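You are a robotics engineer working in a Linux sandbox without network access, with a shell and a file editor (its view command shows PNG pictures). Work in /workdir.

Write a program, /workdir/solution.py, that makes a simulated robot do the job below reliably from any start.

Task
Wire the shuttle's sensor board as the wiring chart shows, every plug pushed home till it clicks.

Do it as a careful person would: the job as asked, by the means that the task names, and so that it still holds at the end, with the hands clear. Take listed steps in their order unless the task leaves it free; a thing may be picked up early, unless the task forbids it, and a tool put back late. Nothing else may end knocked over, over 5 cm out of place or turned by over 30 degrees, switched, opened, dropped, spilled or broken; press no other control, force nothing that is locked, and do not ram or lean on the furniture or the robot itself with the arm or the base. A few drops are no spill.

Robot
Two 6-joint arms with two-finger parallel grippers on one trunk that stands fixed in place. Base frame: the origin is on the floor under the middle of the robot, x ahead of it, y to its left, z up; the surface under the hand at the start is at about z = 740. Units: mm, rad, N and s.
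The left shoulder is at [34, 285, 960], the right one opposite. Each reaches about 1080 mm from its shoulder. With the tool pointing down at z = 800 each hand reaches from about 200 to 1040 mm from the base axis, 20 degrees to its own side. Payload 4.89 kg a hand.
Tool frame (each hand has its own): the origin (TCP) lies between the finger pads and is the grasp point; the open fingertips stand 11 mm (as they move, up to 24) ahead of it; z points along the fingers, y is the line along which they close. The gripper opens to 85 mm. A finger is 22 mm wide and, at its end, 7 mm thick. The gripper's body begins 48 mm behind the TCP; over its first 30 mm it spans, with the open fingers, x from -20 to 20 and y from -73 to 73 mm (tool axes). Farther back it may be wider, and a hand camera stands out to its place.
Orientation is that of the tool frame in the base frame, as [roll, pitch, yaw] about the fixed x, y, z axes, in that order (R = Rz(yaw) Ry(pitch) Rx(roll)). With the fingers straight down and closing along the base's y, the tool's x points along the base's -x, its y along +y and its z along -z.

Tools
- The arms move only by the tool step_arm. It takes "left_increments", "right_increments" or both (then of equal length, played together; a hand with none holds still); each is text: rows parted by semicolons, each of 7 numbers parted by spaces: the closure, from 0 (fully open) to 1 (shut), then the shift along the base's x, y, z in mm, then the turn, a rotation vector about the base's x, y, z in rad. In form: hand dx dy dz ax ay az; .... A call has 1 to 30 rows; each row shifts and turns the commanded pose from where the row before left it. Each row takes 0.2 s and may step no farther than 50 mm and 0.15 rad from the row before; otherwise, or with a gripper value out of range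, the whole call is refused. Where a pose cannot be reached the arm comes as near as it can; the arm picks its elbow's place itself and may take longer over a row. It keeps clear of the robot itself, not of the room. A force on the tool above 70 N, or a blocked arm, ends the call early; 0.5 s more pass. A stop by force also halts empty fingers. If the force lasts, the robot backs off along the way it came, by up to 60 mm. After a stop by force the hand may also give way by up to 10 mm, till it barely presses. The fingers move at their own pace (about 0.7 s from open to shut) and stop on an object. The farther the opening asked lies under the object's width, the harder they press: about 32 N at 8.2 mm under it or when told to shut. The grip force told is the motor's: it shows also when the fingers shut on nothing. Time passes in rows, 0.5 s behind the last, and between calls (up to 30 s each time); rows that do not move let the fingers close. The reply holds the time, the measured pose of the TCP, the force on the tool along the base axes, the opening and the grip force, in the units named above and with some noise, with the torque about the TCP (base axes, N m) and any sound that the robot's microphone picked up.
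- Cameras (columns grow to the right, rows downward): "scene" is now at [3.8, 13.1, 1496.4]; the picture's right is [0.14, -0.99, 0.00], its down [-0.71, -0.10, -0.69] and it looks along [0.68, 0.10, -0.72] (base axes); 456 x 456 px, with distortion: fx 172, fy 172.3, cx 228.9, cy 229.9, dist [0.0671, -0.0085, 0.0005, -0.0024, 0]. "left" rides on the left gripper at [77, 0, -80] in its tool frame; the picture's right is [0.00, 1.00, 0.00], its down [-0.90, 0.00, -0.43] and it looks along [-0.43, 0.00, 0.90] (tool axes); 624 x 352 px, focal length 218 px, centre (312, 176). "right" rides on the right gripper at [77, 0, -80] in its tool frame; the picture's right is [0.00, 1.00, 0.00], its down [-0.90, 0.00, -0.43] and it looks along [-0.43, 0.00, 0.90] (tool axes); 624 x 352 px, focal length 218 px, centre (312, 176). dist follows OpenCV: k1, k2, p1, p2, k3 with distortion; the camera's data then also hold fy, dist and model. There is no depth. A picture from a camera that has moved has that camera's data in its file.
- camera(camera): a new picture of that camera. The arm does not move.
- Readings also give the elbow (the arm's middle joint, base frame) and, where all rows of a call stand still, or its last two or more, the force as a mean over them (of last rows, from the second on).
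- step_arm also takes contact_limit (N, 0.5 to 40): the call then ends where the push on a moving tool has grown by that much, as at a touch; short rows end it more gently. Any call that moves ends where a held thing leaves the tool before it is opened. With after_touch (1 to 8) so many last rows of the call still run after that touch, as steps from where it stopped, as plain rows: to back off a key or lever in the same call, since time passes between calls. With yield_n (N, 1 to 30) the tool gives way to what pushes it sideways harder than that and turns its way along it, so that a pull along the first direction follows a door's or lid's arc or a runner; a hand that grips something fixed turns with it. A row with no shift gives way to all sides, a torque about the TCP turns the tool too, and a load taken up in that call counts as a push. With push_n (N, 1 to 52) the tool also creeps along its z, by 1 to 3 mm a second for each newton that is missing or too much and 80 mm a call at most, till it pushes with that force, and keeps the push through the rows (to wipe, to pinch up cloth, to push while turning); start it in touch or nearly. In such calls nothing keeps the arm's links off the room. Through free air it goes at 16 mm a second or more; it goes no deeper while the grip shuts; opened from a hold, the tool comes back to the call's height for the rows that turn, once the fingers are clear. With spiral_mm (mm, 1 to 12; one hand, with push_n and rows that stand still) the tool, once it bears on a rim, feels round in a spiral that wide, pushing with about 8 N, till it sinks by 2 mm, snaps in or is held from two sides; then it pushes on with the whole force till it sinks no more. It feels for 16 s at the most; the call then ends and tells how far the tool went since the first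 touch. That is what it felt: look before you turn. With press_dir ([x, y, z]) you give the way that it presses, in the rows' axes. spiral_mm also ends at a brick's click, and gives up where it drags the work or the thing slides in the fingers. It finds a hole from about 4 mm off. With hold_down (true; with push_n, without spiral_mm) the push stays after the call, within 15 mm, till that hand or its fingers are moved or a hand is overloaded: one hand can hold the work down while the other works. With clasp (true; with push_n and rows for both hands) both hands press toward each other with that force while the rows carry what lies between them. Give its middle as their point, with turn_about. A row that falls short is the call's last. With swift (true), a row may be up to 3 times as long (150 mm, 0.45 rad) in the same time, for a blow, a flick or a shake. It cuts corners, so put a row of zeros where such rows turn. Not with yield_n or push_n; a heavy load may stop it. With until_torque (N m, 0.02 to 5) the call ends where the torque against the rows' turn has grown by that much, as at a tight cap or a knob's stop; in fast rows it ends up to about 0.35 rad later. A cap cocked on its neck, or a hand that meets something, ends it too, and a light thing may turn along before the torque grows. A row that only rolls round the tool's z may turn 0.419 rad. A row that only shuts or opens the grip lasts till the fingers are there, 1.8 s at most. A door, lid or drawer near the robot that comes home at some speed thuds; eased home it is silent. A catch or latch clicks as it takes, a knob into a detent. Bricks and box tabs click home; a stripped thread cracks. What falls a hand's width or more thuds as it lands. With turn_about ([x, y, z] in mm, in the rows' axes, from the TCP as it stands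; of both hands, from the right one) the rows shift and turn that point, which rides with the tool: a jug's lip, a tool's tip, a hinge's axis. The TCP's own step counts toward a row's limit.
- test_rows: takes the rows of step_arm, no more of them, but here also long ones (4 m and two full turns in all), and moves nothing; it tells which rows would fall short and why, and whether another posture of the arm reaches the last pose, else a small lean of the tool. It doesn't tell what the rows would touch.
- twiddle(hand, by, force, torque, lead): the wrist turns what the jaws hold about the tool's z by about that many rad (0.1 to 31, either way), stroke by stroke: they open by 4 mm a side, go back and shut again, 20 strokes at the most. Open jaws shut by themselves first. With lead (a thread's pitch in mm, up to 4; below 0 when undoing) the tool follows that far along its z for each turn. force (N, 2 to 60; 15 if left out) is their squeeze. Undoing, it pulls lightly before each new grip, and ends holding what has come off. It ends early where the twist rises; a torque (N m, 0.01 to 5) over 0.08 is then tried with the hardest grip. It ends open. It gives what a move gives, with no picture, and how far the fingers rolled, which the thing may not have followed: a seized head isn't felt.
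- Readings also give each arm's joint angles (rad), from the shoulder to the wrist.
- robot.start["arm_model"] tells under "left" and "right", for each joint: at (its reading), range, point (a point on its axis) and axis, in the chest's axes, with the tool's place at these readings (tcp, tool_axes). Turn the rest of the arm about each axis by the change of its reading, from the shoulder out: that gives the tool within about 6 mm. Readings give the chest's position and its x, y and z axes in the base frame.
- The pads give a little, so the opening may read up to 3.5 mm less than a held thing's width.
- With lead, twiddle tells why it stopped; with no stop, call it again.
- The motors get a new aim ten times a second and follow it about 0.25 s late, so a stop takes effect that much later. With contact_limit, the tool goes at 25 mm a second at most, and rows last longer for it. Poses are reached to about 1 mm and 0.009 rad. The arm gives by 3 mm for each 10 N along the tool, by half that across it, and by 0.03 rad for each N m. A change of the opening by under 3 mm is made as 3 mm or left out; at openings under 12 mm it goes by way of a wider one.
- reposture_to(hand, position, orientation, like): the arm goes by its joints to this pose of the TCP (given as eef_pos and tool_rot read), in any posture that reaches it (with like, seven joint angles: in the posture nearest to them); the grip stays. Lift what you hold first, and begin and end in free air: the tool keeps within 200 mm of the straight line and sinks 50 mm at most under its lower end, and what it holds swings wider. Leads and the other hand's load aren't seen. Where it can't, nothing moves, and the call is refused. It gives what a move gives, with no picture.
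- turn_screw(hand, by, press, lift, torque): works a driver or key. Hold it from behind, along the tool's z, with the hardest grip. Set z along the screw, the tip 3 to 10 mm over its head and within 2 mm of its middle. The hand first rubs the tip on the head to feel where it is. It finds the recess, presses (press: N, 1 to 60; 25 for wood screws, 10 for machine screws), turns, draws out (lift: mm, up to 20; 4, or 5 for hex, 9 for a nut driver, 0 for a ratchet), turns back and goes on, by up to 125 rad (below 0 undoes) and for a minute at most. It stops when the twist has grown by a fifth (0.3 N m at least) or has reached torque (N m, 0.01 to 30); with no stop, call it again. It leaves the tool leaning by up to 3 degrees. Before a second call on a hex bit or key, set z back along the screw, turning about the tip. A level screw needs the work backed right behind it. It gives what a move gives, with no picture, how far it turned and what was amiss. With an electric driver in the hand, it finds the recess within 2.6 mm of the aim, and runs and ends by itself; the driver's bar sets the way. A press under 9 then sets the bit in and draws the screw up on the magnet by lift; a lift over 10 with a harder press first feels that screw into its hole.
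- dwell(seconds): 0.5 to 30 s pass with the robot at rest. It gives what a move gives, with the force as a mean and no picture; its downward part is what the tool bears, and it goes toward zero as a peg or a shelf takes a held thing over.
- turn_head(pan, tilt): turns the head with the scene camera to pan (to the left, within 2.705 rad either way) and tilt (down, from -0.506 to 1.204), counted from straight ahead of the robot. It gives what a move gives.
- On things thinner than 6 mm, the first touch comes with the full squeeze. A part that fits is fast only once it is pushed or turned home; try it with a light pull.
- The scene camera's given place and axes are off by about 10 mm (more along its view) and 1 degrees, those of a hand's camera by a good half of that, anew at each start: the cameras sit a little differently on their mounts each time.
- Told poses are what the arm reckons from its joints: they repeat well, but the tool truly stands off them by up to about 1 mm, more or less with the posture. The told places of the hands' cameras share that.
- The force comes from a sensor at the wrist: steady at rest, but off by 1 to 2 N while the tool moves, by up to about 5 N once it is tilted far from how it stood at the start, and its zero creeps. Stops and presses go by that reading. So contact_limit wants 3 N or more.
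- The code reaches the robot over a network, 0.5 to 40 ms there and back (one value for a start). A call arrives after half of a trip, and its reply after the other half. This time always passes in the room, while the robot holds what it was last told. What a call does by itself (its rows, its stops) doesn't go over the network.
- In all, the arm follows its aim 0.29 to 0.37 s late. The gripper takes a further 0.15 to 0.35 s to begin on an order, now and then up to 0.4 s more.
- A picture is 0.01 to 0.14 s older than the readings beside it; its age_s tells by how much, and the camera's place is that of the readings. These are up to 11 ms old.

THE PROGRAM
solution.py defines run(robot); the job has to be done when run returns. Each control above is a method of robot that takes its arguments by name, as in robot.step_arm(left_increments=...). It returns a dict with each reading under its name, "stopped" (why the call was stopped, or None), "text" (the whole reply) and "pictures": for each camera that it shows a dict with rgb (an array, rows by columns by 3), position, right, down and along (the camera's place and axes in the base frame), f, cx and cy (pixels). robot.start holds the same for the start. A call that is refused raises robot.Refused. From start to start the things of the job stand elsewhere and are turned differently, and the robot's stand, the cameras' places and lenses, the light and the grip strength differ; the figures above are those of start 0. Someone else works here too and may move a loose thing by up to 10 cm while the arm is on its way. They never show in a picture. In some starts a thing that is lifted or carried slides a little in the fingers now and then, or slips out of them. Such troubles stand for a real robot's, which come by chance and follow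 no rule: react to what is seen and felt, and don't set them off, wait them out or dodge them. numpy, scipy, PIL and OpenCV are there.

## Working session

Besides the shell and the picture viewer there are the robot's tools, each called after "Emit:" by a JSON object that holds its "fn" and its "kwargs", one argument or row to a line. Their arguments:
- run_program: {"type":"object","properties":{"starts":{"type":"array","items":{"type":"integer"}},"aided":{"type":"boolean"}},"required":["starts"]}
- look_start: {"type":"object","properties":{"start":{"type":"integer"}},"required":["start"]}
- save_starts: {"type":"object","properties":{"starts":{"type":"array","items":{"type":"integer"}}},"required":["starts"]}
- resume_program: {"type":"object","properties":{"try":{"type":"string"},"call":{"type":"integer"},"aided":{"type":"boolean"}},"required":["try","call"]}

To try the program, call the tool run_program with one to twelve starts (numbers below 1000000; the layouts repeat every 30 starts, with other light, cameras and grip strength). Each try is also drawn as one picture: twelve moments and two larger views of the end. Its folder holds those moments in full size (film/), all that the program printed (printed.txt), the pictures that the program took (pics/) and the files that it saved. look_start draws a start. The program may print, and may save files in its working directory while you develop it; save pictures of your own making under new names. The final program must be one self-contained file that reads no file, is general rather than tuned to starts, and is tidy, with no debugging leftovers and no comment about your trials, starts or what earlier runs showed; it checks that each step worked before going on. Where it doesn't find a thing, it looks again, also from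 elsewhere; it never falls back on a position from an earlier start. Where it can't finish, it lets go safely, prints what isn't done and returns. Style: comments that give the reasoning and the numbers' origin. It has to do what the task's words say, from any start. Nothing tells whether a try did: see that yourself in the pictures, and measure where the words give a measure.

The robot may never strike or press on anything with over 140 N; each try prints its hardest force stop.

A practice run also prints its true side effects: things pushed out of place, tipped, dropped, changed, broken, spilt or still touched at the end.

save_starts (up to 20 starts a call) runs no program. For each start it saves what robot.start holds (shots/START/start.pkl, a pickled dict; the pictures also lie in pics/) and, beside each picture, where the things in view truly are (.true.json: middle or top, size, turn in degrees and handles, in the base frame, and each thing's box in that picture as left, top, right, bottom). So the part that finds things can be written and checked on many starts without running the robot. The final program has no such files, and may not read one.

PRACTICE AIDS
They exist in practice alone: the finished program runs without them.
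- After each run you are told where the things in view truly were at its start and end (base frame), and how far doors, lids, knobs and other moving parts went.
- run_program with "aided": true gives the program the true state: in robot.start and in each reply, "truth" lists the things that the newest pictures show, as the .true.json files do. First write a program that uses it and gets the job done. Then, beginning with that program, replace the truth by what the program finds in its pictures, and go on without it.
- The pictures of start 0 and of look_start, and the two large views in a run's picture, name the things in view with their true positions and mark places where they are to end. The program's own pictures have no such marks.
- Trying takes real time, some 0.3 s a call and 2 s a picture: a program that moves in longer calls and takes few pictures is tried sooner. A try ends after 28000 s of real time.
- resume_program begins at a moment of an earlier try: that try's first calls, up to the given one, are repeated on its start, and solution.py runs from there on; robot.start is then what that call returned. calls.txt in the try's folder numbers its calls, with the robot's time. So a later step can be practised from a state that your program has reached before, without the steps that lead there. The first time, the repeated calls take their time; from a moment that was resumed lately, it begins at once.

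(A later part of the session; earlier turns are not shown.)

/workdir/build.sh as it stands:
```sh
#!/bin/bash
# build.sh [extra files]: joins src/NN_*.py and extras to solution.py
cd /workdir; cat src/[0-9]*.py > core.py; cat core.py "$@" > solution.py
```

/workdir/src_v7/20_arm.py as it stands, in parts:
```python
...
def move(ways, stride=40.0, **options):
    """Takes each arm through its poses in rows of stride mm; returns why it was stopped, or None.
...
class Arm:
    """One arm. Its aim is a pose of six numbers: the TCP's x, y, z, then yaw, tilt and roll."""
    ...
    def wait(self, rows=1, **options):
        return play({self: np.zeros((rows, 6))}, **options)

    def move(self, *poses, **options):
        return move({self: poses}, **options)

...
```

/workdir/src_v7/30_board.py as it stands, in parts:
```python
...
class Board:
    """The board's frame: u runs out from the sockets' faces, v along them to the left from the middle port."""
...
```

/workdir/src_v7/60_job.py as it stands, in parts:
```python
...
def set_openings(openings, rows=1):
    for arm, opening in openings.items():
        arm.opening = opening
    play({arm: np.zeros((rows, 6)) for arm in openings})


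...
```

```bash
cd /workdir && cat src/40_table.py
```

```text
# ---------------------------------------------------------------- the leads on the table

# Hue (rad, red = 0) and depth of each lead's colour, measured relative to the grey table.
HUES = {"red": (0.03, 0.80), "yellow": (0.90, 1.10), "green": (2.24, 0.50), "blue": (-2.40, 0.65)}
COLOURS = (*HUES, "white")

# A plug, measured in close pictures, along its axis from the middle of its coloured body.
PLUG_RADIUS, CORD_RADIUS = 8.0, 2.25
PLUG_TIP, PLUG_COLLAR, PLUG_BODY, PLUG_TAIL = 35.0, 24.0, 12.0, -24.0
LEAD_LENGTH = 515.0         # between the two bodies, as a lead lies after a pull
PLATE_EDGE = 31.0           # u of the edge of the board's base plate
PLATE_OVERHANG = 68.0       # of the plate beyond the outermost sockets
PLATE_HEIGHT = 8.0


def chroma(rgb):
    """Colour as a complex number: its angle is the hue, its size the distance from grey."""
    return rgb @ np.exp(2j * np.pi * np.arange(3) / 3)


def colour_shares(rgb):
    """For each coloured lead, how much (0 to 1) of each white-balanced pixel it fills.

    A hue between two leads' hues is shared between them, as where their cords cross.
    """
    tint = chroma(rgb)
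    knots = [hue + edge for hue, _ in HUES.values() for edge in (-0.2, 0.2)]
    return {colour: np.clip(np.abs(tint) / depth, 0, 1)
            * np.interp(np.angle(tint), knots, np.repeat([other == colour for other in HUES], 2), period=2 * np.pi)
            for colour, (_, depth) in HUES.items()}


def plug_outline(a):
    """The radius of a plug and its cord at a mm along it."""
    return np.interp(a, [PLUG_TAIL, -PLUG_BODY - 1, -PLUG_BODY, PLUG_COLLAR, PLUG_COLLAR + 1, PLUG_TIP, PLUG_TIP + 1],
                     [CORD_RADIUS, 5.5, PLUG_RADIUS, PLUG_RADIUS, 4.0, 4.0, -2.0])


class Spot:
    """A place on the table (u, v) with a direction (yaw from the board's inward direction)."""

    def __init__(self, u, v, yaw, score=0.0):
        self.u, self.v, self.yaw, self.score = u, v, wrap(yaw), score

    def at(self, along, across=0.0):
        """The (u, v) of points given along the direction and to the left of it."""
        s, c = np.sin(self.yaw), np.cos(self.yaw)
        return self.u - c * along + s * across, self.v + s * along + c * across

    def turned(self, by):
        return Spot(self.u, self.v, self.yaw + by)

    def distance(self, other):
        return np.hypot(self.u - other.u, self.v - other.v)


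class Table:
    """The table from above at a cell a mm, pieced from views: where each colour lies, and the plugs."""

    U, V = np.mgrid[-130:340, -800:800].astype(float)

    def __init__(self, board, views, edges=None):
        """edges: the u of the table's front edge and the v of its right and left ends, once known."""
        self.plate = ((self.U < PLATE_EDGE + 4) & (self.V < board.sensors[0] + PLATE_OVERHANG)
                      & (self.V > board.sensors[-1] - PLATE_OVERHANG))
        ground = ~self.plate
        if edges is not None:
            ground &= (self.U < edges[0] + 5) & (self.V > edges[1]) & (self.V < edges[2])
        self.shares = {colour: np.zeros(self.U.shape, np.float32) for colour in COLOURS}
        self.bare = np.zeros(self.U.shape, bool)
        # Seen from any side, a round plug is centred on where its axis lies.
        grid = board.point(self.U, self.V, TABLE_Z + PLUG_RADIUS)
        nearest = np.full(self.U.shape, np.inf)
        for view in views:
            # Beyond 55 degrees from the vertical a plug's outline is smeared too far.
            distance = np.linalg.norm(grid - view.origin, axis=2)
            seen = ((view.sample(grid, view.unhidden()) > 0)
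                    & (distance < 1.75 * (view.origin[2] - TABLE_Z)))
            if (seen & ground).sum() < 1000:
                continue
            shares, bare = self.classify(view.sample(grid), seen & ground)
            better = seen & (distance < nearest)
            nearest[better], self.bare[better] = distance[better], bare[better]
            for colour in COLOURS:
                self.shares[colour][better] = (shares[colour] * ground)[better]
        self.seen = np.isfinite(nearest)
        self.plugs, self.cords = {}, {}
        for colour in COLOURS:
            self.plugs[colour] = self.find_plugs(colour)
            if colour != "white":
                # Their shining metal is not part of the white lead, which comes last.
                self.shares["white"][self.outlines(self.plugs[colour], 4)] = 0
            # Specks and glints are smaller than 30 mm of cord.
            pieces, _ = ndimage.label(self.shares[colour] > 0.33)
            self.cords[colour] = (pieces > 0) & (np.bincount(pieces.ravel())[pieces] > 150)

    @staticmethod
    def classify(rgb, ground):
        """Each colour's share of each cell, and where the table's top is, in one view from above."""
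        rgb = cv2.GaussianBlur(rgb.astype(np.float32), (0, 0), 0.8)
        # The floor is far darker than the table, which fills most of the rest.
        light = rgb[ground].mean(1)
        grey = np.median(rgb[ground][light > 0.65 * np.percentile(light, 85)], axis=0)
        rgb /= grey
        level, tinted = rgb.min(2), np.abs(chroma(rgb)) > 0.2
        plain = ground & (level > 0.5) & ~tinted
        # The hand shades the table unevenly, so white is judged against a median over 45 mm,
        # with the coloured leads and their shadows painted over.
        weight = ndimage.binary_erosion(plain, iterations=4).astype(np.float32)
        smooth = (cv2.blur(level * weight, (61, 61)) + 0.01) / (cv2.blur(weight, (61, 61)) + 0.01)
        background = cv2.medianBlur(np.clip(100 * np.where(weight > 0, level, smooth), 1, 255).astype(np.uint8), 45) / 100
        # White is some 35 % brighter than the table, unless the picture's range ends before that.
        contrast = np.clip(255 / grey.max() - background, 0.12, 0.35 * background)
        shares = colour_shares(rgb)
        shares["white"] = np.clip(1.2 * (level - background) / contrast - 0.2, 0, 1)
        return shares, plain

    def read(self, layer, u, v):
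        cells = np.broadcast_arrays(u - self.U[0, 0], v - self.V[0, 0])
        return ndimage.map_coordinates(layer, cells, output=np.float32, order=1, prefilter=False)

    def find_plugs(self, colour):
        """The best two matches of a plug's coloured outline, from left to right."""
        share = self.shares[colour]
        a, b = (x.ravel() for x in np.mgrid[-44:46:1.5, -13.5:14:1.5])
        outline = np.clip(0.5 + (plug_outline(a) - np.abs(b)) / 3, 0, 1)
        metal = np.clip(0.5 + (a - PLUG_BODY) / 3, 0, 1)
        # Metal has no colour, but it may shine as bright as white does.
        keep = (outline * metal < 0.1) | (colour != "white")
        a, b, pattern = a[keep], b[keep], (outline * (1 - metal))[keep]
        pattern = (pattern - pattern.mean()) / np.linalg.norm(pattern - pattern.mean())

        def mismatch(x):
            values = self.read(share, *Spot(*x).at(a, b))
            return -(values @ pattern) / (np.linalg.norm(values - values.mean()) + 1.0)

        def refine(start):
            simplex = start + np.vstack([np.zeros(3), np.diag([2, 2, 0.1])])
            fit = optimize.minimize(mismatch, start, method="Nelder-Mead",
                                    options={"initial_simplex": simplex, "xatol": 0.02})
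            return Spot(*fit.x, score=-fit.fun)

        def cord_behind(spot):
            """A shining pin looks much like a white tail, but only the tail has a cord behind it."""
            return self.read(share, *spot.at(*np.mgrid[-70:-44:2, -12:13])).max(1).mean()

        blobs, found = cv2.blur(share, (13, 13)), []
        for _ in range(5):
            cell = np.unravel_index(blobs.argmax(), blobs.shape)
            if blobs[cell] < 0.4:
                break
            blob = Spot(self.U[cell], self.V[cell], 0.0)
            blobs[np.hypot(self.U - blob.u, self.V - blob.v) < 22] = 0
            rough = min((np.r_[Spot(blob.u, blob.v, yaw).at(along), yaw]
                         for yaw in np.arange(-np.pi, np.pi, 0.2) for along in (-10, -3, 4)), key=mismatch)
            found.append(max((refine(rough), refine(rough + [0, 0, np.pi])),
                             key=lambda spot: spot.score + 0.3 * cord_behind(spot)))
        plugs = []
        for spot in sorted(found, key=lambda spot: -spot.score):
            whole = self.read(self.seen, *spot.at(np.array([PLUG_TAIL, 0, PLUG_COLLAR]))).all()
            if spot.score > 0.75 and whole and all(spot.distance(plug) > 25 for plug in plugs):
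                plugs.append(spot)
        return sorted(plugs[:2], key=lambda spot: -spot.v)

    def outlines(self, plugs, margin=0):
        """The cells that these plugs cover."""
        mask = np.zeros(self.U.shape, np.uint8)
        a = np.array([PLUG_TAIL, -PLUG_BODY, PLUG_COLLAR, PLUG_TIP + margin])
        b = np.array([CORD_RADIUS, PLUG_RADIUS, PLUG_RADIUS, 4.0]) + margin
        for plug in plugs:
            u, v = plug.at(np.r_[a, a[::-1]], np.r_[b, -b[::-1]])
            cv2.fillConvexPoly(mask, np.c_[v - self.V[0, 0], u - self.U[0, 0]].round().astype(np.int32), 1)
        return mask > 0

    def other_plugs(self, plug):
        return self.outlines([other for plugs in self.plugs.values() for other in plugs if other is not plug])

    def other_cords(self, colour):
        return np.any([self.cords[other] for other in COLOURS if other != colour], axis=0)

    def touches(self, layer, spot, back, ahead, half_width):
        """Whether more than a few stray cells of layer lie in a rectangle round the spot."""
        return self.read(layer, *spot.at(*np.mgrid[-back:ahead + 1, -half_width:half_width + 1])).sum() > 6

    def rests_on(self, plug, colour):
        """Whether a plug lies on, or within 4 mm of, the lead of another colour."""
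        return self.touches(self.cords[colour], plug, 6 - PLUG_TAIL, PLUG_TIP + 3, PLUG_RADIUS + 4)

    def cord_spots(self, colour):
        """Spots along the middle of a lead's cord, about 5 mm apart; each may point either way."""
        share = cv2.GaussianBlur(self.shares[colour], (0, 0), 2.0)
        slope = cv2.Sobel(share, -1, 0, 1) + 1j * cv2.Sobel(share, -1, 1, 0)
        # A cord's two edges slope opposite ways, so they add up when their angle is doubled.
        across = ndimage.gaussian_filter(slope ** 2, 5)
        straight = np.abs(across) > 0.8 * ndimage.gaussian_filter(np.abs(slope) ** 2, 5)
        middle = (share > 0.25) & (share > 0.93 * ndimage.maximum_filter(share, 5))
        cells = np.argwhere(middle & straight & self.cords[colour] & ~self.outlines(self.plugs[colour], 14))
        _, picks = np.unique(cells // 6, axis=0, return_index=True)
        return [Spot(self.U[i, j], self.V[i, j], np.pi / 2 - np.angle(across[i, j]) / 2) for i, j in cells[picks]]

    def comes_off_plate(self, colour, spot):
        """Whether a cord runs from this spot onto the base plate within 35 mm, and no plug shows there."""
        u, v = spot.at(np.arange(-35, 36))
        k = np.abs(u - PLATE_EDGE - 6).argmin()
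        return (abs(u[k] - PLATE_EDGE - 6) < 1 and self.read(self.plate, u - 5, v)[k] > 0
                and self.touches(self.cords[colour], Spot(u[k], v[k], spot.yaw), 4, 4, 7)
                and all(plug.distance(spot) > 150 for plug in self.plugs[colour]))

    def free_end(self, colour, start):
        """The end of a lead away from a spot on it: its plug, or where its cord is last seen."""
        if plugs := [plug for plug in self.plugs[colour] if plug.distance(start) > 30]:
            return plugs[0]
        u, v = self.U[self.cords[colour]], self.V[self.cords[colour]]
        far = np.hypot(u - start.u, v - start.v).argmax()
        return Spot(u[far], v[far], np.arctan2(v[far] - start.v, start.u - u[far]))

    def ends(self, colour):
        """A lead's two ends from left to right."""
        first = self.free_end(colour, Spot(0.0, self.V.min(), 0.0))
        ends = first, self.free_end(colour, first)
        if not first.score:
            ends = self.free_end(colour, ends[1]), ends[1]
        return sorted(ends, key=lambda end: -end.v)

    def trace(self, colour):
        """The u and v along a lead, left end first, 2 mm apart: the cheapest way over its colour."""
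        cost = 1 / (0.03 + cv2.blur(self.shares[colour], (3, 3))[::2, ::2] ** 2)
        index = np.arange(cost.size).reshape(cost.shape)
        here, graph = index[:-1, 1:-1].ravel(), 0
        for down, right in ((0, 1), (1, -1), (1, 0), (1, 1)):
            there = here + down * cost.shape[1] + right
            price = (cost.flat[here] + cost.flat[there]) * np.hypot(down, right)
            graph = graph + sparse.csr_array((price, (here, there)), shape=(cost.size, cost.size))
        first, last = (np.hypot(self.U - end.u, self.V - end.v)[::2, ::2].argmin() for end in self.ends(colour))
        _, previous = csgraph.dijkstra(graph, directed=False, indices=last, return_predecessors=True)
        way = [first]
        while way[-1] != last:
            way.append(previous[way[-1]])
        u, v = (ndimage.gaussian_filter1d(grid[::2, ::2].flat[way], 2, mode="nearest") for grid in (self.U, self.V))
        length = np.r_[0, np.cumsum(np.hypot(np.diff(u), np.diff(v)))]
        return np.array([np.interp(np.arange(0, length[-1] + 1, 2), length, x) for x in (u, v)])

    def covered(self, colour, other, way):
        """On how many points of a lead's way the other colour shows instead of its own."""
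        return np.clip(self.read(self.shares[other] * self.cords[other], *way)
                       - self.read(self.shares[colour], *way), 0, 1).sum()

    def edges(self):
        """The u of the table's front edge and the v of its right and left ends."""
        rows = self.bare[:, np.abs(self.V[0]) < 400].mean(1) > 0.3
        columns = self.bare[(self.U[:, 0] > 80) & (self.U[:, 0] < 240)].mean(0) > 0.4
        runs, _ = ndimage.label(ndimage.binary_closing(columns, iterations=25))
        along = self.V[0, runs == np.bincount(runs[columns]).argmax()]
        return self.U[rows, 0].max(), along.min(), along.max()
```

```bash
cd /workdir && grep -nE ' (70[0-9]|71[0-9])\.[0-9] s' runs/027_start51/calls.txt; cat > x_watch.py <<'E'

def run(robot):
    L,R=Arm(robot,"left"),Arm(robot,"right")
    L.opening=R.opening=0.
    b=Board(890,90,792,0) if False else None
    first=[1]
    def t(tag):
        r=robot.camera(camera='scene')
        T=[x for x in r['truth'] if x['name'].startswith('yellow')]
        if first: print(T);first.clear()
        print(tag,L.reply['time'],[(x['name'][-4],*map(round,x['centre']),x.get('yaw'),x.get('tilt')) for x in T])
    robot.turn_head(pan=0.5,tilt=0.8)
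    L.wait();t('held')
    set_openings({L:24.,R:24.});t('open')
    for k in range(3):
        L.wait();t('wait')
    move({a:[a.aim+[0,0,40,0,0,0]] for a in (L,R)},stride=15);t('up')
    for k in range(22):
        L.wait();t('wait')
E
./build.sh x_watch.py
```

```text
363:363 708.1 s step_arm
364:364 712.0 s step_arm
365:365 715.1 s step_arm
366:366 716.4 s step_arm
```

Emit:
{"fn": "resume_program", "kwargs": {
  "try": "027_start51",
  "call": 364,
  "aided": true
}}

```text
start 51: the program ran to its end; ended at 740 s after 57 calls; force stops 0; side effects: none; picture: runs/028_start51/film.png
truly, at the start (base frame, mm): blue lead middle [655.0, -37.0, 743.0]; blue plug middle [621.0, 223.0, 748.0], turned -175.0 degrees; blue plug middle [689.0, -298.0, 748.0], turned 10.0 degrees; yellow lead middle [820.0, -25.0, 743.0]; yellow plug middle [844.0, 237.0, 748.0], turned 173.0 degrees; yellow plug middle [799.0, -287.0, 748.0], turned -2.0 degrees; green lead middle [781.0, 153.0, 743.0]; green plug middle [763.0, 415.0, 748.0], turned -178.0 degrees; green plug middle [800.0, -109.0, 748.0], turned 7.0 degrees; white lead middle [700.0, 46.0, 744.0]; white plug middle [645.0, 300.0, 748.0], turned -179.0 degrees; white plug middle [745.0, -212.0, 748.0], turned 10.0 degrees; red lead middle [694.0, 92.0, 743.0]; red plug middle [695.0, 353.0, 748.0], turned 180.0 degrees; red plug middle [677.0, -168.0, 748.0], turned 1.0 degrees
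truly, at the end (base frame, mm): blue lead middle [796.0, 369.0, 743.0]; blue plug middle [799.0, 632.0, 748.0], turned -179.0 degrees; blue plug middle [799.0, 105.0, 748.0], turned 2.0 degrees; yellow lead middle [705.0, 406.0, 743.0]; yellow plug middle [704.0, 669.0, 748.0], turned -1.0 degrees; yellow plug middle [701.0, 143.0, 748.0], turned -180.0 degrees; green lead middle [683.0, -225.0, 743.0]; green plug middle [687.0, 36.0, 748.0], turned 177.0 degrees; green plug middle [686.0, -487.0, 748.0], turned 4.0 degrees; white lead middle [745.0, -231.0, 743.0]; white plug middle [750.0, 33.0, 748.0], turned -3.0 degrees; white plug middle [746.0, -495.0, 748.0], turned 128.0 degrees; red lead middle [804.0, -294.0, 743.0]; red plug middle [822.0, -31.0, 748.0], turned 103.0 degrees; red plug middle [817.0, -555.0, 748.0], turned 82.0 degrees; wiring chart middle [1116.0, 167.0, 873.0], turned -89.0 degrees
, ('p', 701, 143, 748, -180.0, 90)]
wait 720.6 [('l', 705, 406, 743, None, None), ('p', 704, 669, 748, -1.0, 90), ('p', 701, 143, 748, -180.0, 90)]
wait 721.5 [('l', 705, 406, 743, None, None), ('p', 704, 669, 748, -1.0, 90), ('p', 701, 143, 748, -180.0, 90)]
wait 722.5 [('l', 705, 406, 743, None, None), ('p', 704, 669, 748, -1.0, 90), ('p', 701, 143, 748, -180.0, 90)]
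wait 723.4 [('l', 705, 406, 743, None, None), ('p', 704, 669, 748, -1.0, 90), ('p', 701, 143, 748, -180.0, 90)]
wait 724.3 [('l', 705, 406, 743, None, None), ('p', 704, 669, 748, -1.0, 90), ('p', 701, 143, 748, -180.0, 90)]
wait 725.2 [('l', 705, 406, 743, None, None), ('p', 704, 669, 748, -1.0, 90), ('p', 701, 143, 748, -180.0, 90)]
wait 726.2 [('l', 705, 406, 743, None, None), ('p', 704, 669, 748, -1.0, 90), ('p', 701, 143, 748, -180.0, 90)]
wait 727.1 [('l', 705, 406, 743, None, None), ('p', 704, 669, 748, -1.0, 90), ('p', 701, 143, 748, -180.0, 90)]
wait 728.0 [('l', 705, 406, 743, None, None), ('p', 704, 669, 748, -1.0, 90), ('p', 701, 143, 748, -180.0, 90)]
wait 729.0 [('l', 705, 406, 743, None, None), ('p', 704, 669, 748, -1.0, 90), ('p', 701, 143, 748, -180.0, 90)]
wait 729.9 [('l', 705, 406, 743, None, None), ('p', 704, 669, 748, -1.0, 90), ('p', 701, 143, 748, -180.0, 90)]
wait 730.8 [('l', 705, 406, 743, None, None), ('p', 704, 669, 748, -1.0, 90), ('p', 701, 143, 748, -180.0, 90)]
wait 731.8 [('l', 705, 406, 743, None, None), ('p', 704, 669, 748, -1.0, 90), ('p', 701, 143, 748, -180.0, 90)]
wait 732.7 [('l', 705, 406, 743, None, None), ('p', 704, 669, 748, -1.0, 90), ('p', 701, 143, 748, -180.0, 90)]
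wait 733.6 [('l', 705, 406, 743, None, None), ('p', 704, 669, 748, -1.0, 90), ('p', 701, 143, 748, -180.0, 90)]
wait 734.6 [('l', 705, 406, 743, None, None), ('p', 704, 669, 748, -1.0, 90), ('p', 701, 143, 748, -180.0, 90)]
wait 735.5 [('l', 705, 406, 743, None, None), ('p', 704, 669, 748, -1.0, 90), ('p', 701, 143, 748, -180.0, 90)]
wait 736.4 [('l', 705, 406, 743, None, None), ('p', 704, 669, 748, -1.0, 90), ('p', 701, 143, 748, -180.0, 90)]
wait 737.4 [('l', 705, 406, 743, None, None), ('p', 704, 669, 748, -1.0, 90), ('p', 701, 143, 748, -180.0, 90)]
wait 738.3 [('l', 705, 406, 743, None, None), ('p', 704, 669, 748, -1.0, 90), ('p', 701, 143, 748, -180.0, 90)]
wait 739.2 [('l', 705, 406, 743, None, None), ('p', 704, 669, 748, -1.0, 90), ('p', 701, 143, 748, -180.0, 90)]
wait 740.1 [('l', 705, 406, 743, None, None), ('p', 704, 669, 748, -1.0, 90), ('p', 701, 143, 748, -180.0, 90)]
```

```bash
cd /workdir && head -8 runs/028_start51/printed.txt | cut -c1-1500; cat > x_watch.py <<'E'

def run(robot):
    L,R=Arm(robot,"left"),Arm(robot,"right")
    L.opening=R.opening=24.
    f=open('o.txt','w')
    def t(tag):
        r=robot.camera(camera='scene')
        T=[x for x in r['truth'] if x['name'].startswith('yellow')]
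        print(tag,L.reply['time'],[(x['name'][-4],*map(round,x['centre']),x.get('yaw'),x.get('tilt')) for x in T],file=f,flush=True)
    t('start')
    for k in range(18):
        L.wait();t('wait')
E
./build.sh x_watch.py
```

```text
[{'name': 'yellow lead', 'centre': [707.0, 407.0, 743.0], 'corners': [[704.0, 173.0, 748.0], [704.0, 173.0, 748.0], [706.0, 641.0, 749.0], [706.0, 641.0, 749.0]], 'top_z': 749.0}, {'name': 'yellow plug', 'centre': [707.0, 669.0, 748.0], 'size': [16.0, 16.0, 60.0], 'yaw': -16.0, 'tilt': 90, 'foot_top_z': [740.0, 757.0]}, {'name': 'yellow plug', 'centre': [704.0, 145.0, 748.0], 'size': [16.0, 16.0, 60.0], 'yaw': 178.0, 'tilt': 90, 'foot_top_z': [738.0, 757.0]}]
held 714.2 [('l', 707, 407, 743, None, None), ('p', 707, 669, 748, -16.0, 90), ('p', 704, 145, 748, 178.0, 90)]
open 715.5 [('l', 705, 406, 743, None, None), ('p', 704, 669, 748, -2.0, 90), ('p', 701, 143, 748, -180.0, 90)]
wait 716.5 [('l', 705, 406, 743, None, None), ('p', 704, 669, 748, -1.0, 90), ('p', 701, 143, 748, -180.0, 90)]
wait 717.4 [('l', 705, 406, 743, None, None), ('p', 704, 669, 748, -1.0, 90), ('p', 701, 143, 748, -180.0, 90)]
wait 718.3 [('l', 705, 406, 743, None, None), ('p', 704, 669, 748, -1.0, 90), ('p', 701, 143, 748, -180.0, 90)]
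up 719.7 [('l', 705, 406, 743, None, None), ('p', 704, 669, 748, -1.0, 90), ('p', 701, 143, 748, -180.0, 90)]
wait 720.6 [('l', 705, 406, 743, None, None), ('p', 704, 669, 748, -1.0, 90), ('p', 701, 143, 748, -180.0, 90)]
```

Emit:
{"fn": "resume_program", "kwargs": {
  "try": "027_start51",
  "call": 366,
  "aided": true
}}

```text
start 51: the program ran to its end; ended at 733 s after 37 calls; force stops 0; side effects: sb yellow lead a does not stay where it was left; picture: runs/029_start51/film.png
truly, at the start (base frame, mm): blue lead middle [655.0, -37.0, 743.0]; blue plug middle [621.0, 223.0, 748.0], turned -175.0 degrees; blue plug middle [689.0, -298.0, 748.0], turned 10.0 degrees; yellow lead middle [820.0, -25.0, 743.0]; yellow plug middle [844.0, 237.0, 748.0], turned 173.0 degrees; yellow plug middle [799.0, -287.0, 748.0], turned -2.0 degrees; green lead middle [781.0, 153.0, 743.0]; green plug middle [763.0, 415.0, 748.0], turned -178.0 degrees; green plug middle [800.0, -109.0, 748.0], turned 7.0 degrees; white lead middle [700.0, 46.0, 744.0]; white plug middle [645.0, 300.0, 748.0], turned -179.0 degrees; white plug middle [745.0, -212.0, 748.0], turned 10.0 degrees; red lead middle [694.0, 92.0, 743.0]; red plug middle [695.0, 353.0, 748.0], turned 180.0 degrees; red plug middle [677.0, -168.0, 748.0], turned 1.0 degrees
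truly, at the end (base frame, mm): blue lead middle [796.0, 369.0, 743.0]; blue plug middle [799.0, 632.0, 748.0], turned -179.0 degrees; blue plug middle [799.0, 105.0, 748.0], turned 2.0 degrees; yellow lead middle [574.0, 297.0, 567.0]; yellow plug middle [570.0, 343.0, 311.0], turned -6.0 degrees; yellow plug middle [668.0, 283.0, 750.0], turned 15.0 degrees; green lead middle [683.0, -225.0, 743.0]; green plug middle [687.0, 36.0, 748.0], turned 177.0 degrees; white plug middle [750.0, 33.0, 748.0], turned -3.0 degrees; red plug middle [822.0, -31.0, 748.0], turned 103.0 degrees; wiring chart middle [1116.0, 167.0, 873.0], turned -89.0 degrees
```

```bash
cd /workdir && cat runs/029_start51/o.txt
```

```text
start 716.4 [('l', 631, 391, 728, None, None), ('p', 523, 542, 602, -84.0, 14), ('p', 725, 156, 748, 12.0, 90)]
wait 717.3 [('l', 559, 257, 572, None, None), ('p', 532, 241, 314, -31.0, 8), ('p', 675, 264, 748, 82.0, 89)]
wait 718.2 [('l', 581, 213, 578, None, None), ('p', 596, 132, 333, -6.0, 24), ('p', 674, 264, 748, 81.0, 90)]
wait 719.2 [('l', 576, 324, 577, None, None), ('p', 580, 409, 333, -11.0, 23), ('p', 673, 275, 748, -76.0, 89)]
wait 720.1 [('l', 560, 265, 569, None, None), ('p', 536, 265, 310, -5.0, 5), ('p', 672, 284, 748, 97.0, 89)]
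wait 721.0 [('l', 567, 216, 576, None, None), ('p', 554, 138, 329, 6.0, 18), ('p', 672, 284, 748, 95.0, 89)]
wait 722.0 [('l', 582, 311, 573, None, None), ('p', 595, 377, 323, -8.0, 22), ('p', 672, 279, 748, -75.0, 89)]
wait 722.9 [('l', 569, 270, 568, None, None), ('p', 561, 275, 309, 3.0, 10), ('p', 671, 288, 748, 95.0, 89)]
wait 723.8 [('l', 558, 225, 574, None, None), ('p', 530, 155, 326, 16.0, 11), ('p', 673, 276, 748, -83.0, 90)]
wait 724.8 [('l', 583, 313, 573, None, None), ('p', 598, 381, 324, -9.0, 21), ('p', 672, 277, 748, -80.0, 90)]
wait 725.7 [('l', 577, 268, 567, None, None), ('p', 580, 271, 308, 1.0, 12), ('p', 672, 283, 748, 94.0, 89)]
wait 726.6 [('l', 558, 226, 573, None, None), ('p', 528, 163, 323, 4.0, 13), ('p', 672, 285, 748, 97.0, 89)]
wait 727.5 [('l', 578, 304, 570, None, None), ('p', 580, 359, 317, -8.0, 17), ('p', 671, 282, 750, -24.0, 84)]
wait 728.5 [('l', 584, 259, 566, None, None), ('p', 594, 250, 307, 1.0, 13), ('p', 669, 285, 750, 82.0, 85)]
wait 729.4 [('l', 560, 239, 569, None, None), ('p', 532, 198, 314, 0.0, 9), ('p', 669, 286, 749, 89.0, 85)]
wait 730.3 [('l', 575, 303, 569, None, None), ('p', 572, 358, 315, -7.0, 17), ('p', 669, 282, 750, -14.0, 84)]
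wait 731.3 [('l', 585, 246, 566, None, None), ('p', 598, 215, 309, 3.0, 14), ('p', 668, 286, 750, 87.0, 85)]
wait 732.2 [('l', 558, 255, 566, None, None), ('p', 529, 239, 308, -2.0, 5), ('p', 668, 285, 749, 85.0, 86)]
wait 733.1 [('l', 575, 296, 566, None, None), ('p', 574, 341, 310, -6.0, 15), ('p', 668, 283, 750, 19.0, 84)]
```

```bash
cd /workdir && cat > x_watch.py <<'E'

def run(robot):
    L,R=Arm(robot,"left"),Arm(robot,"right")
    L.opening=R.opening=24.
    f=open('o.txt','w')
    def t(tag):
        r=robot.camera(camera='left')
        T=[x for x in r['truth'] if x['name'].startswith('yellow')]
        print(tag,L.reply['time'],r.get('time'),[(x['name'][-4],*map(round,x['centre']),x.get('yaw'),x.get('tilt')) for x in T],file=f,flush=True)
    for k in range(8): t('start')
    move({a:[a.aim+[0,0,40,0,0,0]] for a in (L,R)},stride=15)
    for k in range(5): t('up')
E
./build.sh x_watch.py
```

```text
(no output)
```

Emit:
{"fn": "resume_program", "kwargs": {
  "try": "027_start51",
  "call": 365,
  "aided": true
}}

```text
start 51: the program ran to its end; ended at 717 s after 14 calls; force stops 0; side effects: none; picture: runs/030_start51/film.png
truly, at the start (base frame, mm): blue lead middle [655.0, -37.0, 743.0]; blue plug middle [621.0, 223.0, 748.0], turned -175.0 degrees; blue plug middle [689.0, -298.0, 748.0], turned 10.0 degrees; yellow lead middle [820.0, -25.0, 743.0]; yellow plug middle [844.0, 237.0, 748.0], turned 173.0 degrees; yellow plug middle [799.0, -287.0, 748.0], turned -2.0 degrees; green lead middle [781.0, 153.0, 743.0]; green plug middle [763.0, 415.0, 748.0], turned -178.0 degrees; green plug middle [800.0, -109.0, 748.0], turned 7.0 degrees; white lead middle [700.0, 46.0, 744.0]; white plug middle [645.0, 300.0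, 748.0], turned -179.0 degrees; white plug middle [745.0, -212.0, 748.0], turned 10.0 degrees; red lead middle [694.0, 92.0, 743.0]; red plug middle [695.0, 353.0, 748.0], turned 180.0 degrees; red plug middle [677.0, -168.0, 748.0], turned 1.0 degrees
truly, at the end (base frame, mm): blue lead middle [796.0, 369.0, 743.0]; blue plug middle [799.0, 632.0, 748.0], turned -179.0 degrees; blue plug middle [799.0, 105.0, 748.0], turned 2.0 degrees; yellow lead middle [709.0, 406.0, 743.0]; yellow plug middle [715.0, 669.0, 748.0], turned -10.0 degrees; yellow plug middle [713.0, 143.0, 748.0], turned -178.0 degrees; green lead middle [683.0, -225.0, 743.0]; green plug middle [687.0, 36.0, 748.0], turned 177.0 degrees; white plug middle [750.0, 33.0, 748.0], turned -3.0 degrees; red plug middle [822.0, -31.0, 748.0], turned 103.0 degrees; wiring chart middle [1116.0, 167.0, 873.0], turned -89.0 degrees
```

```bash
cd /workdir && cat runs/030_start51/o.txt; cat runs/030_start51/calls.txt | tail -16
```

```text
start 715.1 None [('l', 707, 406, 743, None, None), ('p', 702, 669, 748, -3.0, 90), ('p', 708, 142, 748, 178.0, 90)]
start 715.1 None [('l', 707, 406, 743, None, None), ('p', 702, 669, 748, -3.0, 90), ('p', 708, 142, 748, 178.0, 90)]
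start 715.1 None [('l', 707, 406, 743, None, None), ('p', 702, 669, 748, -3.0, 90), ('p', 708, 142, 748, 178.0, 90)]
start 715.1 None [('l', 707, 406, 743, None, None), ('p', 702, 669, 748, -3.0, 90), ('p', 708, 142, 748, 178.0, 90)]
start 715.1 None [('l', 707, 406, 743, None, None), ('p', 702, 669, 748, -3.0, 90), ('p', 708, 142, 748, 178.0, 90)]
start 715.1 None [('l', 707, 406, 743, None, None), ('p', 702, 669, 748, -3.0, 90), ('p', 708, 142, 748, 178.0, 90)]
start 715.1 None [('l', 707, 406, 743, None, None), ('p', 702, 669, 748, -3.0, 90), ('p', 708, 142, 748, 178.0, 90)]
start 715.1 None [('l', 707, 406, 743, None, None), ('p', 702, 669, 748, -3.0, 90), ('p', 708, 142, 748, 178.0, 90)]
up 716.8 None [('l', 709, 406, 743, None, None), ('p', 717, 669, 748, -10.0, 90), ('p', 715, 143, 748, 180.0, 91)]
up 716.8 None [('l', 709, 406, 743, None, None), ('p', 716, 669, 748, -10.0, 90), ('p', 715, 143, 748, 180.0, 90)]
up 716.8 None [('l', 709, 406, 743, None, None), ('p', 716, 669, 748, -10.0, 90), ('p', 715, 143, 748, 180.0, 91)]
up 716.8 None [('l', 709, 406, 743, None, None), ('p', 716, 669, 748, -10.0, 90), ('p', 715, 143, 748, 180.0, 91)]
up 716.8 None [('l', 709, 406, 743, None, None), ('p', 716, 669, 748, -10.0, 90), ('p', 714, 143, 748, -179.0, 91)]
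364 712.0 s step_arm
365 715.1 s step_arm
366 715.1 s camera
367 715.2 s camera
368 715.2 s camera
369 715.3 s camera
370 715.3 s camera
371 715.4 s camera
372 715.4 s camera
373 715.5 s camera
374 716.8 s step_arm
375 716.8 s camera
376 716.9 s camera
377 716.9 s camera
378 717.0 s camera
379 717.0 s camera
```

```bash
cd /workdir && cat > mine.py <<'E'
import sys,glob,re,numpy as np
def parse(l):
    return {c:[tuple(map(float,p)) for p in re.findall(r'\((-?\d+),(-?\d+),(-?[\d.]+)\)',s)] for c,s in re.findall(r"'(\w)': \[(.*?)\]",l)}
own=[];nb=[]
for run in sys.argv[1:]:
  for d in sorted(glob.glob(f'runs/{run}_start*')):
    try: L=[l for l in open(d+'/log.txt') if l.startswith('#')]
    except: continue
    if len(L)>3000: continue
    prev=None;ev=[];col=None;holds=[]
    for l in L:
        if ' connect ' in l or ' both ' in l: break
        if ' take ' in l: col=l.split()[3][0];holds.append(l.split('->')[1].strip())
        if ' carried ' in l: ev.append(l)
        if 'GRIP' in l or 'pull apart' in l or 'lift off' in l or 'loosen' in l: ev.append('X')
        if ' map ' in l:
            m=parse(l);k=int(l.split()[3])
            if prev and len(ev)==1 and ev[0]!='X':
                g=[tuple(map(float,p)) for p in re.findall(r'\((-?\d+),(-?\d+),(-?[\d.]+)\)',ev[0])]
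                if len(g)==2:
                    cord=any('cord' in h for h in holds[-2:])
                    dis=[m[col][i][0]-g[i][0] for i in range(2)] if len(m[col])==2 else [999,999]
                    own.append((max(map(abs,dis)),d[5:],k,col,cord,g[0][:2],dis,holds[-2:]))
                    for c in m:
                        if c!=col and len(prev[c])==2:
                            dd=[m[c][i][0]-prev[c][i][0] for i in range(2)] if len(m[c])==2 else [999,999]
                            nb.append((max(map(abs,dd)),d[5:],k,col,c,dd,[h.split('/')[0][:4]+h.split('/')[-1] for h in holds[-2:]]))
            prev=m;ev=[];holds=[]
for name,a in (('own plug',[o for o in own if not o[4]]),('own cord',[o for o in own if o[4]]),('nb',nb)):
    x=np.array([o[0] for o in a]);print(name,len(x),np.histogram(x,[0,5,10,20,30,50,80,150,1000])[0])
    for o in sorted(a,reverse=True)[:14]: print('  ',o[1:-1] if name!='nb' else o[1:])
E
python mine.py 015 020 024 026 027
```

```text
own plug 444 [364  62   1   4   4   4   0   5]
   ('027_start51', 12, 'y', False, (185.0, 575.0), [999, 999])
   ('027_start46', 4, 'r', False, (95.0, -135.0), [999, 999])
   ('026_start35', 11, 'g', False, (206.0, -60.0), [999, 999])
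   ('015_start22', 8, 'g', False, (206.0, -60.0), [999, 999])
   ('024_start36', 12, 'w', False, (150.0, -60.0), [-160.0, -26.0])
   ('020_start322', 20, 'g', False, (206.0, -60.0), [-60.0, -69.0])
   ('020_start322', 21, 'g', False, (206.0, -60.0), [-59.0, -68.0])
   ('026_start42', 1, 'r', False, (95.0, -135.0), [-9.0, 53.0])
   ('024_start41', 6, 'r', False, (95.0, -135.0), [19.0, -50.0])
   ('027_start43', 2, 'r', False, (171.0, 581.0), [-43.0, 13.0])
   ('020_start322', 22, 'g', False, (206.0, -60.0), [-41.0, -27.0])
   ('020_start322', 11, 'w', False, (150.0, -60.0), [-41.0, -4.0])
   ('027_start51', 8, 'y', False, (129.0, -157.0), [1.0, -37.0])
   ('020_start322', 6, 'g', False, (153.0, 543.0), [-27.0, -22.0])
own cord 25 [9 4 3 3 5 1 0 0]
   ('020_start74', 3, 'y', True, (185.0, 442.0), [73.0, 38.0])
   ('026_start82', 7, 'w', True, (150.0, -60.0), [-42.0, 12.0])
   ('024_start52', 1, 'w', True, (150.0, -111.0), [-6.0, 39.0])
   ('027_start46', 6, 'g', True, (205.0, -60.0), [12.0, -36.0])
   ('026_start44', 4, 'y', True, (185.0, 438.0), [0.0, 33.0])
   ('027_start46', 2, 'r', True, (95.0, -202.0), [13.0, 30.0])
   ('024_start36', 16, 'w', True, (150.0, -229.0), [25.0, 0.0])
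   ('027_start56', 2, 'y', True, (213.0, 419.0), [-22.0, 1.0])
   ('020_start322', 5, 'w', True, (150.0, -223.0), [3.0, 20.0])
   ('026_start35', 13, 'g', True, (75.0, 381.0), [19.0, 13.0])
   ('015_start11', 1, 'y', True, (135.0, 454.0), [19.0, 3.0])
   ('027_start56', 7, 'r', True, (95.0, -210.0), [1.0, -10.0])
   ('015_start6', 6, 'r', True, (95.0, -135.0), [-6.0, -7.0])
   ('027_start112', 2, 'w', True, (159.0, -127.0), [5.0, -5.0])
nb 1824 [1701   16   30   22   21   21    4    9]
   ('027_start55', 4, 'r', 'g', [999, 999], ['plugd7.0r0.00', 'plugd2.7r0.00'])
   ('027_start53', 6, 'r', 'y', [999, 999], ['plugd2.7r0.00', 'plugd2.7r0.00'])
   ('027_start47', 1, 'b', 'r', [999, 999], ['plugd7.0r0.00', 'plugd7.0r0.00'])
   ('027_start43', 5, 'b', 'w', [999, 999], ['plugd7.0r0.00', 'plugd7.0r0.00'])
   ('026_start82', 6, 'b', 'w', [999, 999], ['plugd7.0r0.00', 'plugd2.7r0.00'])
   ('026_start44', 5, 'y', 'b', [999, 999], ['plugd7.0r0.00', 'plugd2.7r0.00'])
   ('020_start322', 14, 'y', 'w', [999, 999], ['plugd7.0r0.00', 'plugd1.7r0.30'])
   ('020_start198', 1, 'g', 'b', [999, 999], ['plugd7.0r0.00', 'plugd2.7r0.00'])
   ('015_start22', 8, 'g', 'b', [999, 999], ['plugd7.0r0.00', 'plugd7.0r0.00'])
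   ('024_start52', 3, 'g', 'y', [104.0, 11.0], ['plugd3.4r0.20', 'plugd7.0r0.00'])
   ('015_start8', 2, 'w', 'g', [-2.0, 104.0], ['plugd7.0r0.00', 'plugd2.7r0.00'])
   ('027_start53', 6, 'r', 'w', [-25.0, 95.0], ['plugd2.7r0.00', 'plugd2.7r0.00'])
   ('024_start36', 1, 'r', 'b', [-89.0, 10.0], ['plugd7.0r0.00', 'plugd2.7r0.00'])
   ('024_start52', 1, 'w', 'g', [-76.0, -17.0], ['cordd-6.8r0.25', 'plugd7.0r0.00'])
```

```bash
cd /workdir && grep -E ' (11[01]|124)\.[0-9] s' runs/027_start47/calls.txt; grep -E ' (35[7-9]|371)\.[0-9] s' runs/027_start53/calls.txt; cat > x_watch.py <<'E'

def run(robot):
    L,R=Arm(robot,"left"),Arm(robot,"right")
    L.opening=R.opening=0.
    f=open('o.txt','w')
    def t(tag):
        T=robot.camera(camera='scene')['truth']
        print(tag,L.reply['time'],' '.join(x['name'][0]+x['name'][-4]+str(tuple(map(round,x['centre']))).replace(' ','') for x in T if x['name'][-4:] in('plug',)),file=f,flush=True)
    for k in range(3): t('start')
    for k in range(8):
        move({a:[a.aim+[0,0,10,0,0,0]] for a in (L,R)},stride=10,contact_limit=8);t('up')
    for k in range(3):
        L.wait();t('wait')
E
./build.sh x_watch.py
```

```text
90 110.4 s step_arm
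91 111.7 s step_arm
92 124.2 s step_arm
213 357.7 s step_arm
214 359.0 s step_arm
215 371.6 s step_arm
```

Emit:
{"fn": "resume_program", "kwargs": {
  "try": "027_start47",
  "call": 91,
  "aided": true
}}

```text
start 47: the program ran to its end; ended at 123 s after 25 calls; force stops 0; side effects: sb red lead a on the floor; sb red lead b on the floor; sb blue lead a is still touched; sb blue lead b is still touched; picture: runs/031_start47/film.png
truly, at the start (base frame, mm): blue lead middle [639.0, -9.0, 744.0]; blue plug middle [645.0, 251.0, 748.0], turned -3.0 degrees; blue plug middle [623.0, -270.0, 748.0], turned 175.0 degrees; yellow lead middle [831.0, 7.0, 743.0]; yellow plug middle [823.0, 269.0, 748.0], turned 180.0 degrees; yellow plug middle [842.0, -256.0, 748.0], turned 5.0 degrees; green lead middle [780.0, 90.0, 743.0]; green plug middle [790.0, 353.0, 748.0], turned 175.0 degrees; green plug middle [771.0, -173.0, 748.0], turned 0.0 degrees; white lead middle [726.0, -1.0, 743.0]; white plug middle [728.0, 262.0, 748.0], turned 177.0 degrees; white plug middle [725.0, -263.0, 748.0], turned 2.0 degrees; red lead middle [684.0, 202.0, 743.0]; red plug middle [742.0, 459.0, 748.0], turned 165.0 degrees; red plug middle [625.0, -54.0, 748.0], turned -8.0 degrees
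truly, at the end (base frame, mm): blue lead middle [633.0, -9.0, 806.0]; blue plug middle [644.0, 251.0, 828.0], turned -2.0 degrees; blue plug middle [623.0, -270.0, 827.0], turned 175.0 degrees; yellow lead middle [831.0, 7.0, 743.0]; yellow plug middle [823.0, 269.0, 748.0], turned 180.0 degrees; yellow plug middle [842.0, -256.0, 748.0], turned 5.0 degrees; green lead middle [780.0, 90.0, 743.0]; green plug middle [790.0, 353.0, 748.0], turned 175.0 degrees; green plug middle [771.0, -173.0, 748.0], turned 0.0 degrees; white lead middle [726.0, -1.0, 743.0]; white plug middle [728.0, 262.0, 748.0], turned 177.0 degrees; white plug middle [725.0, -263.0, 748.0], turned 2.0 degrees; red lead middle [564.0, 490.0, 3.0]; red plug middle [458.0, 294.0, 8.0], turned -91.0 degrees; red plug middle [666.0, 493.0, 8.0], turned 4.0 degrees
```

Emit:
{"fn": "resume_program", "kwargs": {
  "try": "027_start53",
  "call": 214,
  "aided": true
}}

```text
start 53: the program ran to its end; ended at 370 s after 25 calls; force stops 0; side effects: sb red lead a is still touched; sb red lead b is still touched; picture: runs/032_start53/film.png
truly, at the start (base frame, mm): blue lead middle [643.0, -121.0, 743.0]; blue plug middle [630.0, 142.0, 748.0], turned -180.0 degrees; blue plug middle [657.0, -384.0, 748.0], turned 5.0 degrees; yellow lead middle [812.0, -148.0, 743.0]; yellow plug middle [786.0, 110.0, 748.0], turned 22.0 degrees; yellow plug middle [805.0, -412.0, 748.0], turned -180.0 degrees; green lead middle [815.0, -31.0, 745.0]; green plug middle [819.0, 227.0, 748.0], turned -3.0 degrees; green plug middle [766.0, -279.0, 748.0], turned 149.0 degrees; white lead middle [705.0, -145.0, 743.0]; white plug middle [719.0, 119.0, 748.0], turned 174.0 degrees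; white plug middle [695.0, -407.0, 748.0], turned 0.0 degrees; red lead middle [725.0, -61.0, 743.0]; red plug middle [732.0, 202.0, 748.0], turned 176.0 degrees; red plug middle [716.0, -324.0, 748.0], turned 1.0 degrees
truly, at the end (base frame, mm): blue lead middle [758.0, 264.0, 744.0]; blue plug middle [750.0, 528.0, 748.0], turned -178.0 degrees; blue plug middle [776.0, 1.0, 748.0], turned 3.0 degrees; yellow lead middle [667.0, 218.0, 743.0]; yellow plug middle [722.0, 476.0, 748.0], turned -6.0 degrees; yellow plug middle [617.0, -41.0, 748.0], turned 124.0 degrees; green lead middle [808.0, 166.0, 743.0]; green plug middle [807.0, 429.0, 748.0], turned 180.0 degrees; green plug middle [814.0, -98.0, 748.0], turned 6.0 degrees; white lead middle [708.0, -146.0, 743.0]; white plug middle [727.0, 117.0, 748.0], turned 93.0 degrees; white plug middle [696.0, -409.0, 748.0], turned 66.0 degrees; red lead middle [722.0, -61.0, 811.0]; red plug middle [732.0, 201.0, 829.0], turned 175.0 degrees; red plug middle [716.0, -324.0, 828.0], turned 4.0 degrees
```

```bash
cd /workdir && cat runs/031_start47/o.txt runs/032_start53/o.txt | sed 's/,748)/)/g'
```

```text
start 111.7 bp(644,251) bp(623,-270) yp(823,269) yp(842,-256) gp(790,353) gp(771,-173) wp(728,262) wp(725,-263) rp(742,459) rp(625,-54)
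start 111.7 bp(644,251) bp(623,-270) yp(823,269) yp(842,-256) gp(790,353) gp(771,-173) wp(728,262) wp(725,-263) rp(742,459) rp(625,-54)
start 111.7 bp(644,251) bp(623,-270) yp(823,269) yp(842,-256) gp(790,353) gp(771,-173) wp(728,262) wp(725,-263) rp(742,459) rp(625,-54)
up 112.8 bp(644,251,757) bp(623,-270,758) yp(823,269) yp(842,-256) gp(790,353) gp(771,-173) wp(728,262) wp(725,-263) rp(742,459) rp(625,-54)
up 114.0 bp(644,251,767) bp(623,-270,768) yp(823,269) yp(842,-256) gp(790,353) gp(771,-173) wp(728,262) wp(725,-263) rp(742,459) rp(625,-54)
up 115.1 bp(644,251,778) bp(623,-270,777) yp(823,269) yp(842,-256) gp(790,353) gp(771,-173) wp(728,262) wp(725,-263) rp(742,459) rp(625,-54)
up 116.2 bp(644,251,788) bp(623,-270,787) yp(823,269) yp(842,-256) gp(790,353) gp(771,-173) wp(728,262) wp(725,-263) rp(739,460) rp(611,-51)
up 117.3 bp(644,251,798) bp(623,-270,798) yp(823,269) yp(842,-256) gp(790,353) gp(771,-173) wp(728,262) wp(725,-263) rp(753,457) rp(604,-48)
up 118.4 bp(644,251,808) bp(623,-270,808) yp(823,269) yp(842,-256) gp(790,353) gp(771,-173) wp(728,262) wp(725,-263) rp(770,433) rp(572,61,588)
up 119.5 bp(644,251,818) bp(623,-270,817) yp(823,269) yp(842,-256) gp(790,353) gp(771,-173) wp(728,262) wp(725,-263) rp(666,270) rp(565,238,320)
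up 120.7 bp(644,251,828) bp(623,-270,827) yp(823,269) yp(842,-256) gp(790,353) gp(771,-173) wp(728,262) wp(725,-263) rp(672,327) rp(547,506,355)
wait 121.6 bp(644,251,828) bp(623,-270,827) yp(823,269) yp(842,-256) gp(790,353) gp(771,-173) wp(728,262) wp(725,-263) rp(616,393,749) rp(585,215,289)
wait 122.5 bp(644,251,828) bp(623,-270,827) yp(823,269) yp(842,-256) gp(790,353) gp(771,-173) wp(728,262) wp(725,-263) rp(457,296,8) rp(591,523,8)
wait 123.4 bp(644,251,828) bp(623,-270,827) yp(823,269) yp(842,-256) gp(790,353) gp(771,-173) wp(728,262) wp(725,-263) rp(458,294,8) rp(666,493,8)
start 359.0 bp(752,528) bp(758,2) yp(677,483) yp(677,-36) gp(807,429) gp(814,-98) wp(705,117) wp(703,-409) rp(732,202) rp(716,-324)
start 359.0 bp(752,528) bp(758,2) yp(677,483) yp(677,-36) gp(807,429) gp(814,-98) wp(705,118) wp(704,-409) rp(732,202) rp(716,-324)
start 359.0 bp(752,528) bp(758,2) yp(677,483) yp(677,-36) gp(807,429) gp(814,-98) wp(706,118) wp(704,-409) rp(732,202) rp(716,-324)
up 360.2 bp(752,528) bp(758,2) yp(677,483) yp(677,-36) gp(807,429) gp(814,-98) wp(702,118) wp(698,-409) rp(731,202,758) rp(716,-324,758)
up 361.2 bp(752,528) bp(758,2) yp(674,485) yp(686,-40) gp(807,429) gp(814,-98) wp(709,119) wp(696,-409) rp(731,201,768) rp(716,-324,768)
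up 362.3 bp(752,528) bp(758,2) yp(645,485) yp(692,-39) gp(807,429) gp(814,-98) wp(733,118) wp(696,-409) rp(731,201,778) rp(716,-324,778)
up 363.4 bp(757,528) bp(751,1) yp(678,481) yp(642,-39) gp(807,429) gp(814,-98) wp(736,117) wp(695,-408) rp(731,201,789) rp(716,-324,788)
up 364.5 bp(758,527) bp(730,2) yp(735,472) yp(623,-41) gp(807,429) gp(814,-98) wp(728,117) wp(696,-409) rp(731,201,798) rp(716,-324,798)
up 365.6 bp(740,527) bp(725,2) yp(727,475) yp(620,-41) gp(807,429) gp(814,-98) wp(727,117) wp(696,-409) rp(731,201,808) rp(716,-324,808)
up 366.7 bp(733,527) bp(729,2) yp(722,476) yp(617,-40) gp(807,429) gp(814,-98) wp(727,117) wp(696,-409) rp(731,201,818) rp(716,-324,819)
up 367.8 bp(743,526) bp(765,0) yp(722,476) yp(617,-41) gp(807,429) gp(814,-98) wp(727,117) wp(696,-409) rp(732,201,829) rp(716,-324,828)
wait 368.7 bp(750,528) bp(776,1) yp(722,476) yp(617,-41) gp(807,429) gp(814,-98) wp(727,117) wp(696,-409) rp(732,201,828) rp(716,-324,828)
wait 369.6 bp(750,528) bp(776,1) yp(722,476) yp(617,-41) gp(807,429) gp(814,-98) wp(727,117) wp(696,-409) rp(732,201,829) rp(716,-324,828)
wait 370.5 bp(750,528) bp(776,1) yp(722,476) yp(617,-41) gp(807,429) gp(814,-98) wp(727,117) wp(696,-409) rp(732,201,829) rp(716,-324,828)
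```

```bash
cd /workdir
python - <<'E'
import glob,cv2,numpy as np,re
best={}
for d in sorted(glob.glob('runs/0[12]*_start*')):
    s=int(d.split('start')[1]);f=glob.glob(d+'/m00.jpg')+glob.glob(d+'/m0.jpg')
    if f and int(d[5:8])>=14 and int(d[5:8])<=27 and s!=48 and int(d[5:8]) not in (21,22,23): best[s%30]=f[0]
ims=[]
for k in range(30):
    im=cv2.imread(best[k])[60:,230:1250];im=cv2.resize(im,None,fx=.62,fy=.62,interpolation=cv2.INTER_AREA)
    cv2.putText(im,str(k),(5,30),0,.9,(0,255,255),2);ims.append(im)
cv2.imwrite('view/a.png',np.vstack([np.hstack(ims[i:i+3]) for i in range(0,30,3)]))
print(best)
import pickle;pickle.dump(best,open('first_maps.pkl','wb'))
E
```

```text
{0: 'runs/024_start30/m00.jpg', 1: 'runs/024_start31/m00.jpg', 12: 'runs/026_start42/m00.jpg', 19: 'runs/024_start49/m00.jpg', 22: 'runs/027_start112/m00.jpg', 24: 'runs/027_start54/m00.jpg', 5: 'runs/026_start35/m00.jpg', 10: 'runs/024_start40/m00.jpg', 11: 'runs/024_start41/m00.jpg', 2: 'runs/026_start32/m00.jpg', 3: 'runs/026_start33/m00.jpg', 4: 'runs/026_start34/m00.jpg', 6: 'runs/024_start36/m00.jpg', 7: 'runs/026_start37/m00.jpg', 8: 'runs/024_start38/m00.jpg', 9: 'runs/026_start39/m00.jpg', 15: 'runs/026_start45/m00.jpg', 25: 'runs/027_start55/m00.jpg', 16: 'runs/027_start46/m00.jpg', 26: 'runs/027_start56/m00.jpg', 17: 'runs/027_start47/m00.jpg', 18: 'runs/027_start138/m00.jpg', 20: 'runs/027_start50/m00.jpg', 21: 'runs/027_start51/m00.jpg', 13: 'runs/027_start43/m00.jpg', 14: 'runs/027_start74/m00.jpg', 23: 'runs/027_start53/m00.jpg', 27: 'runs/024_start57/m00.jpg', 28: 'runs/024_start58/m00.jpg', 29: 'runs/024_start59/m00.jpg'}
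```

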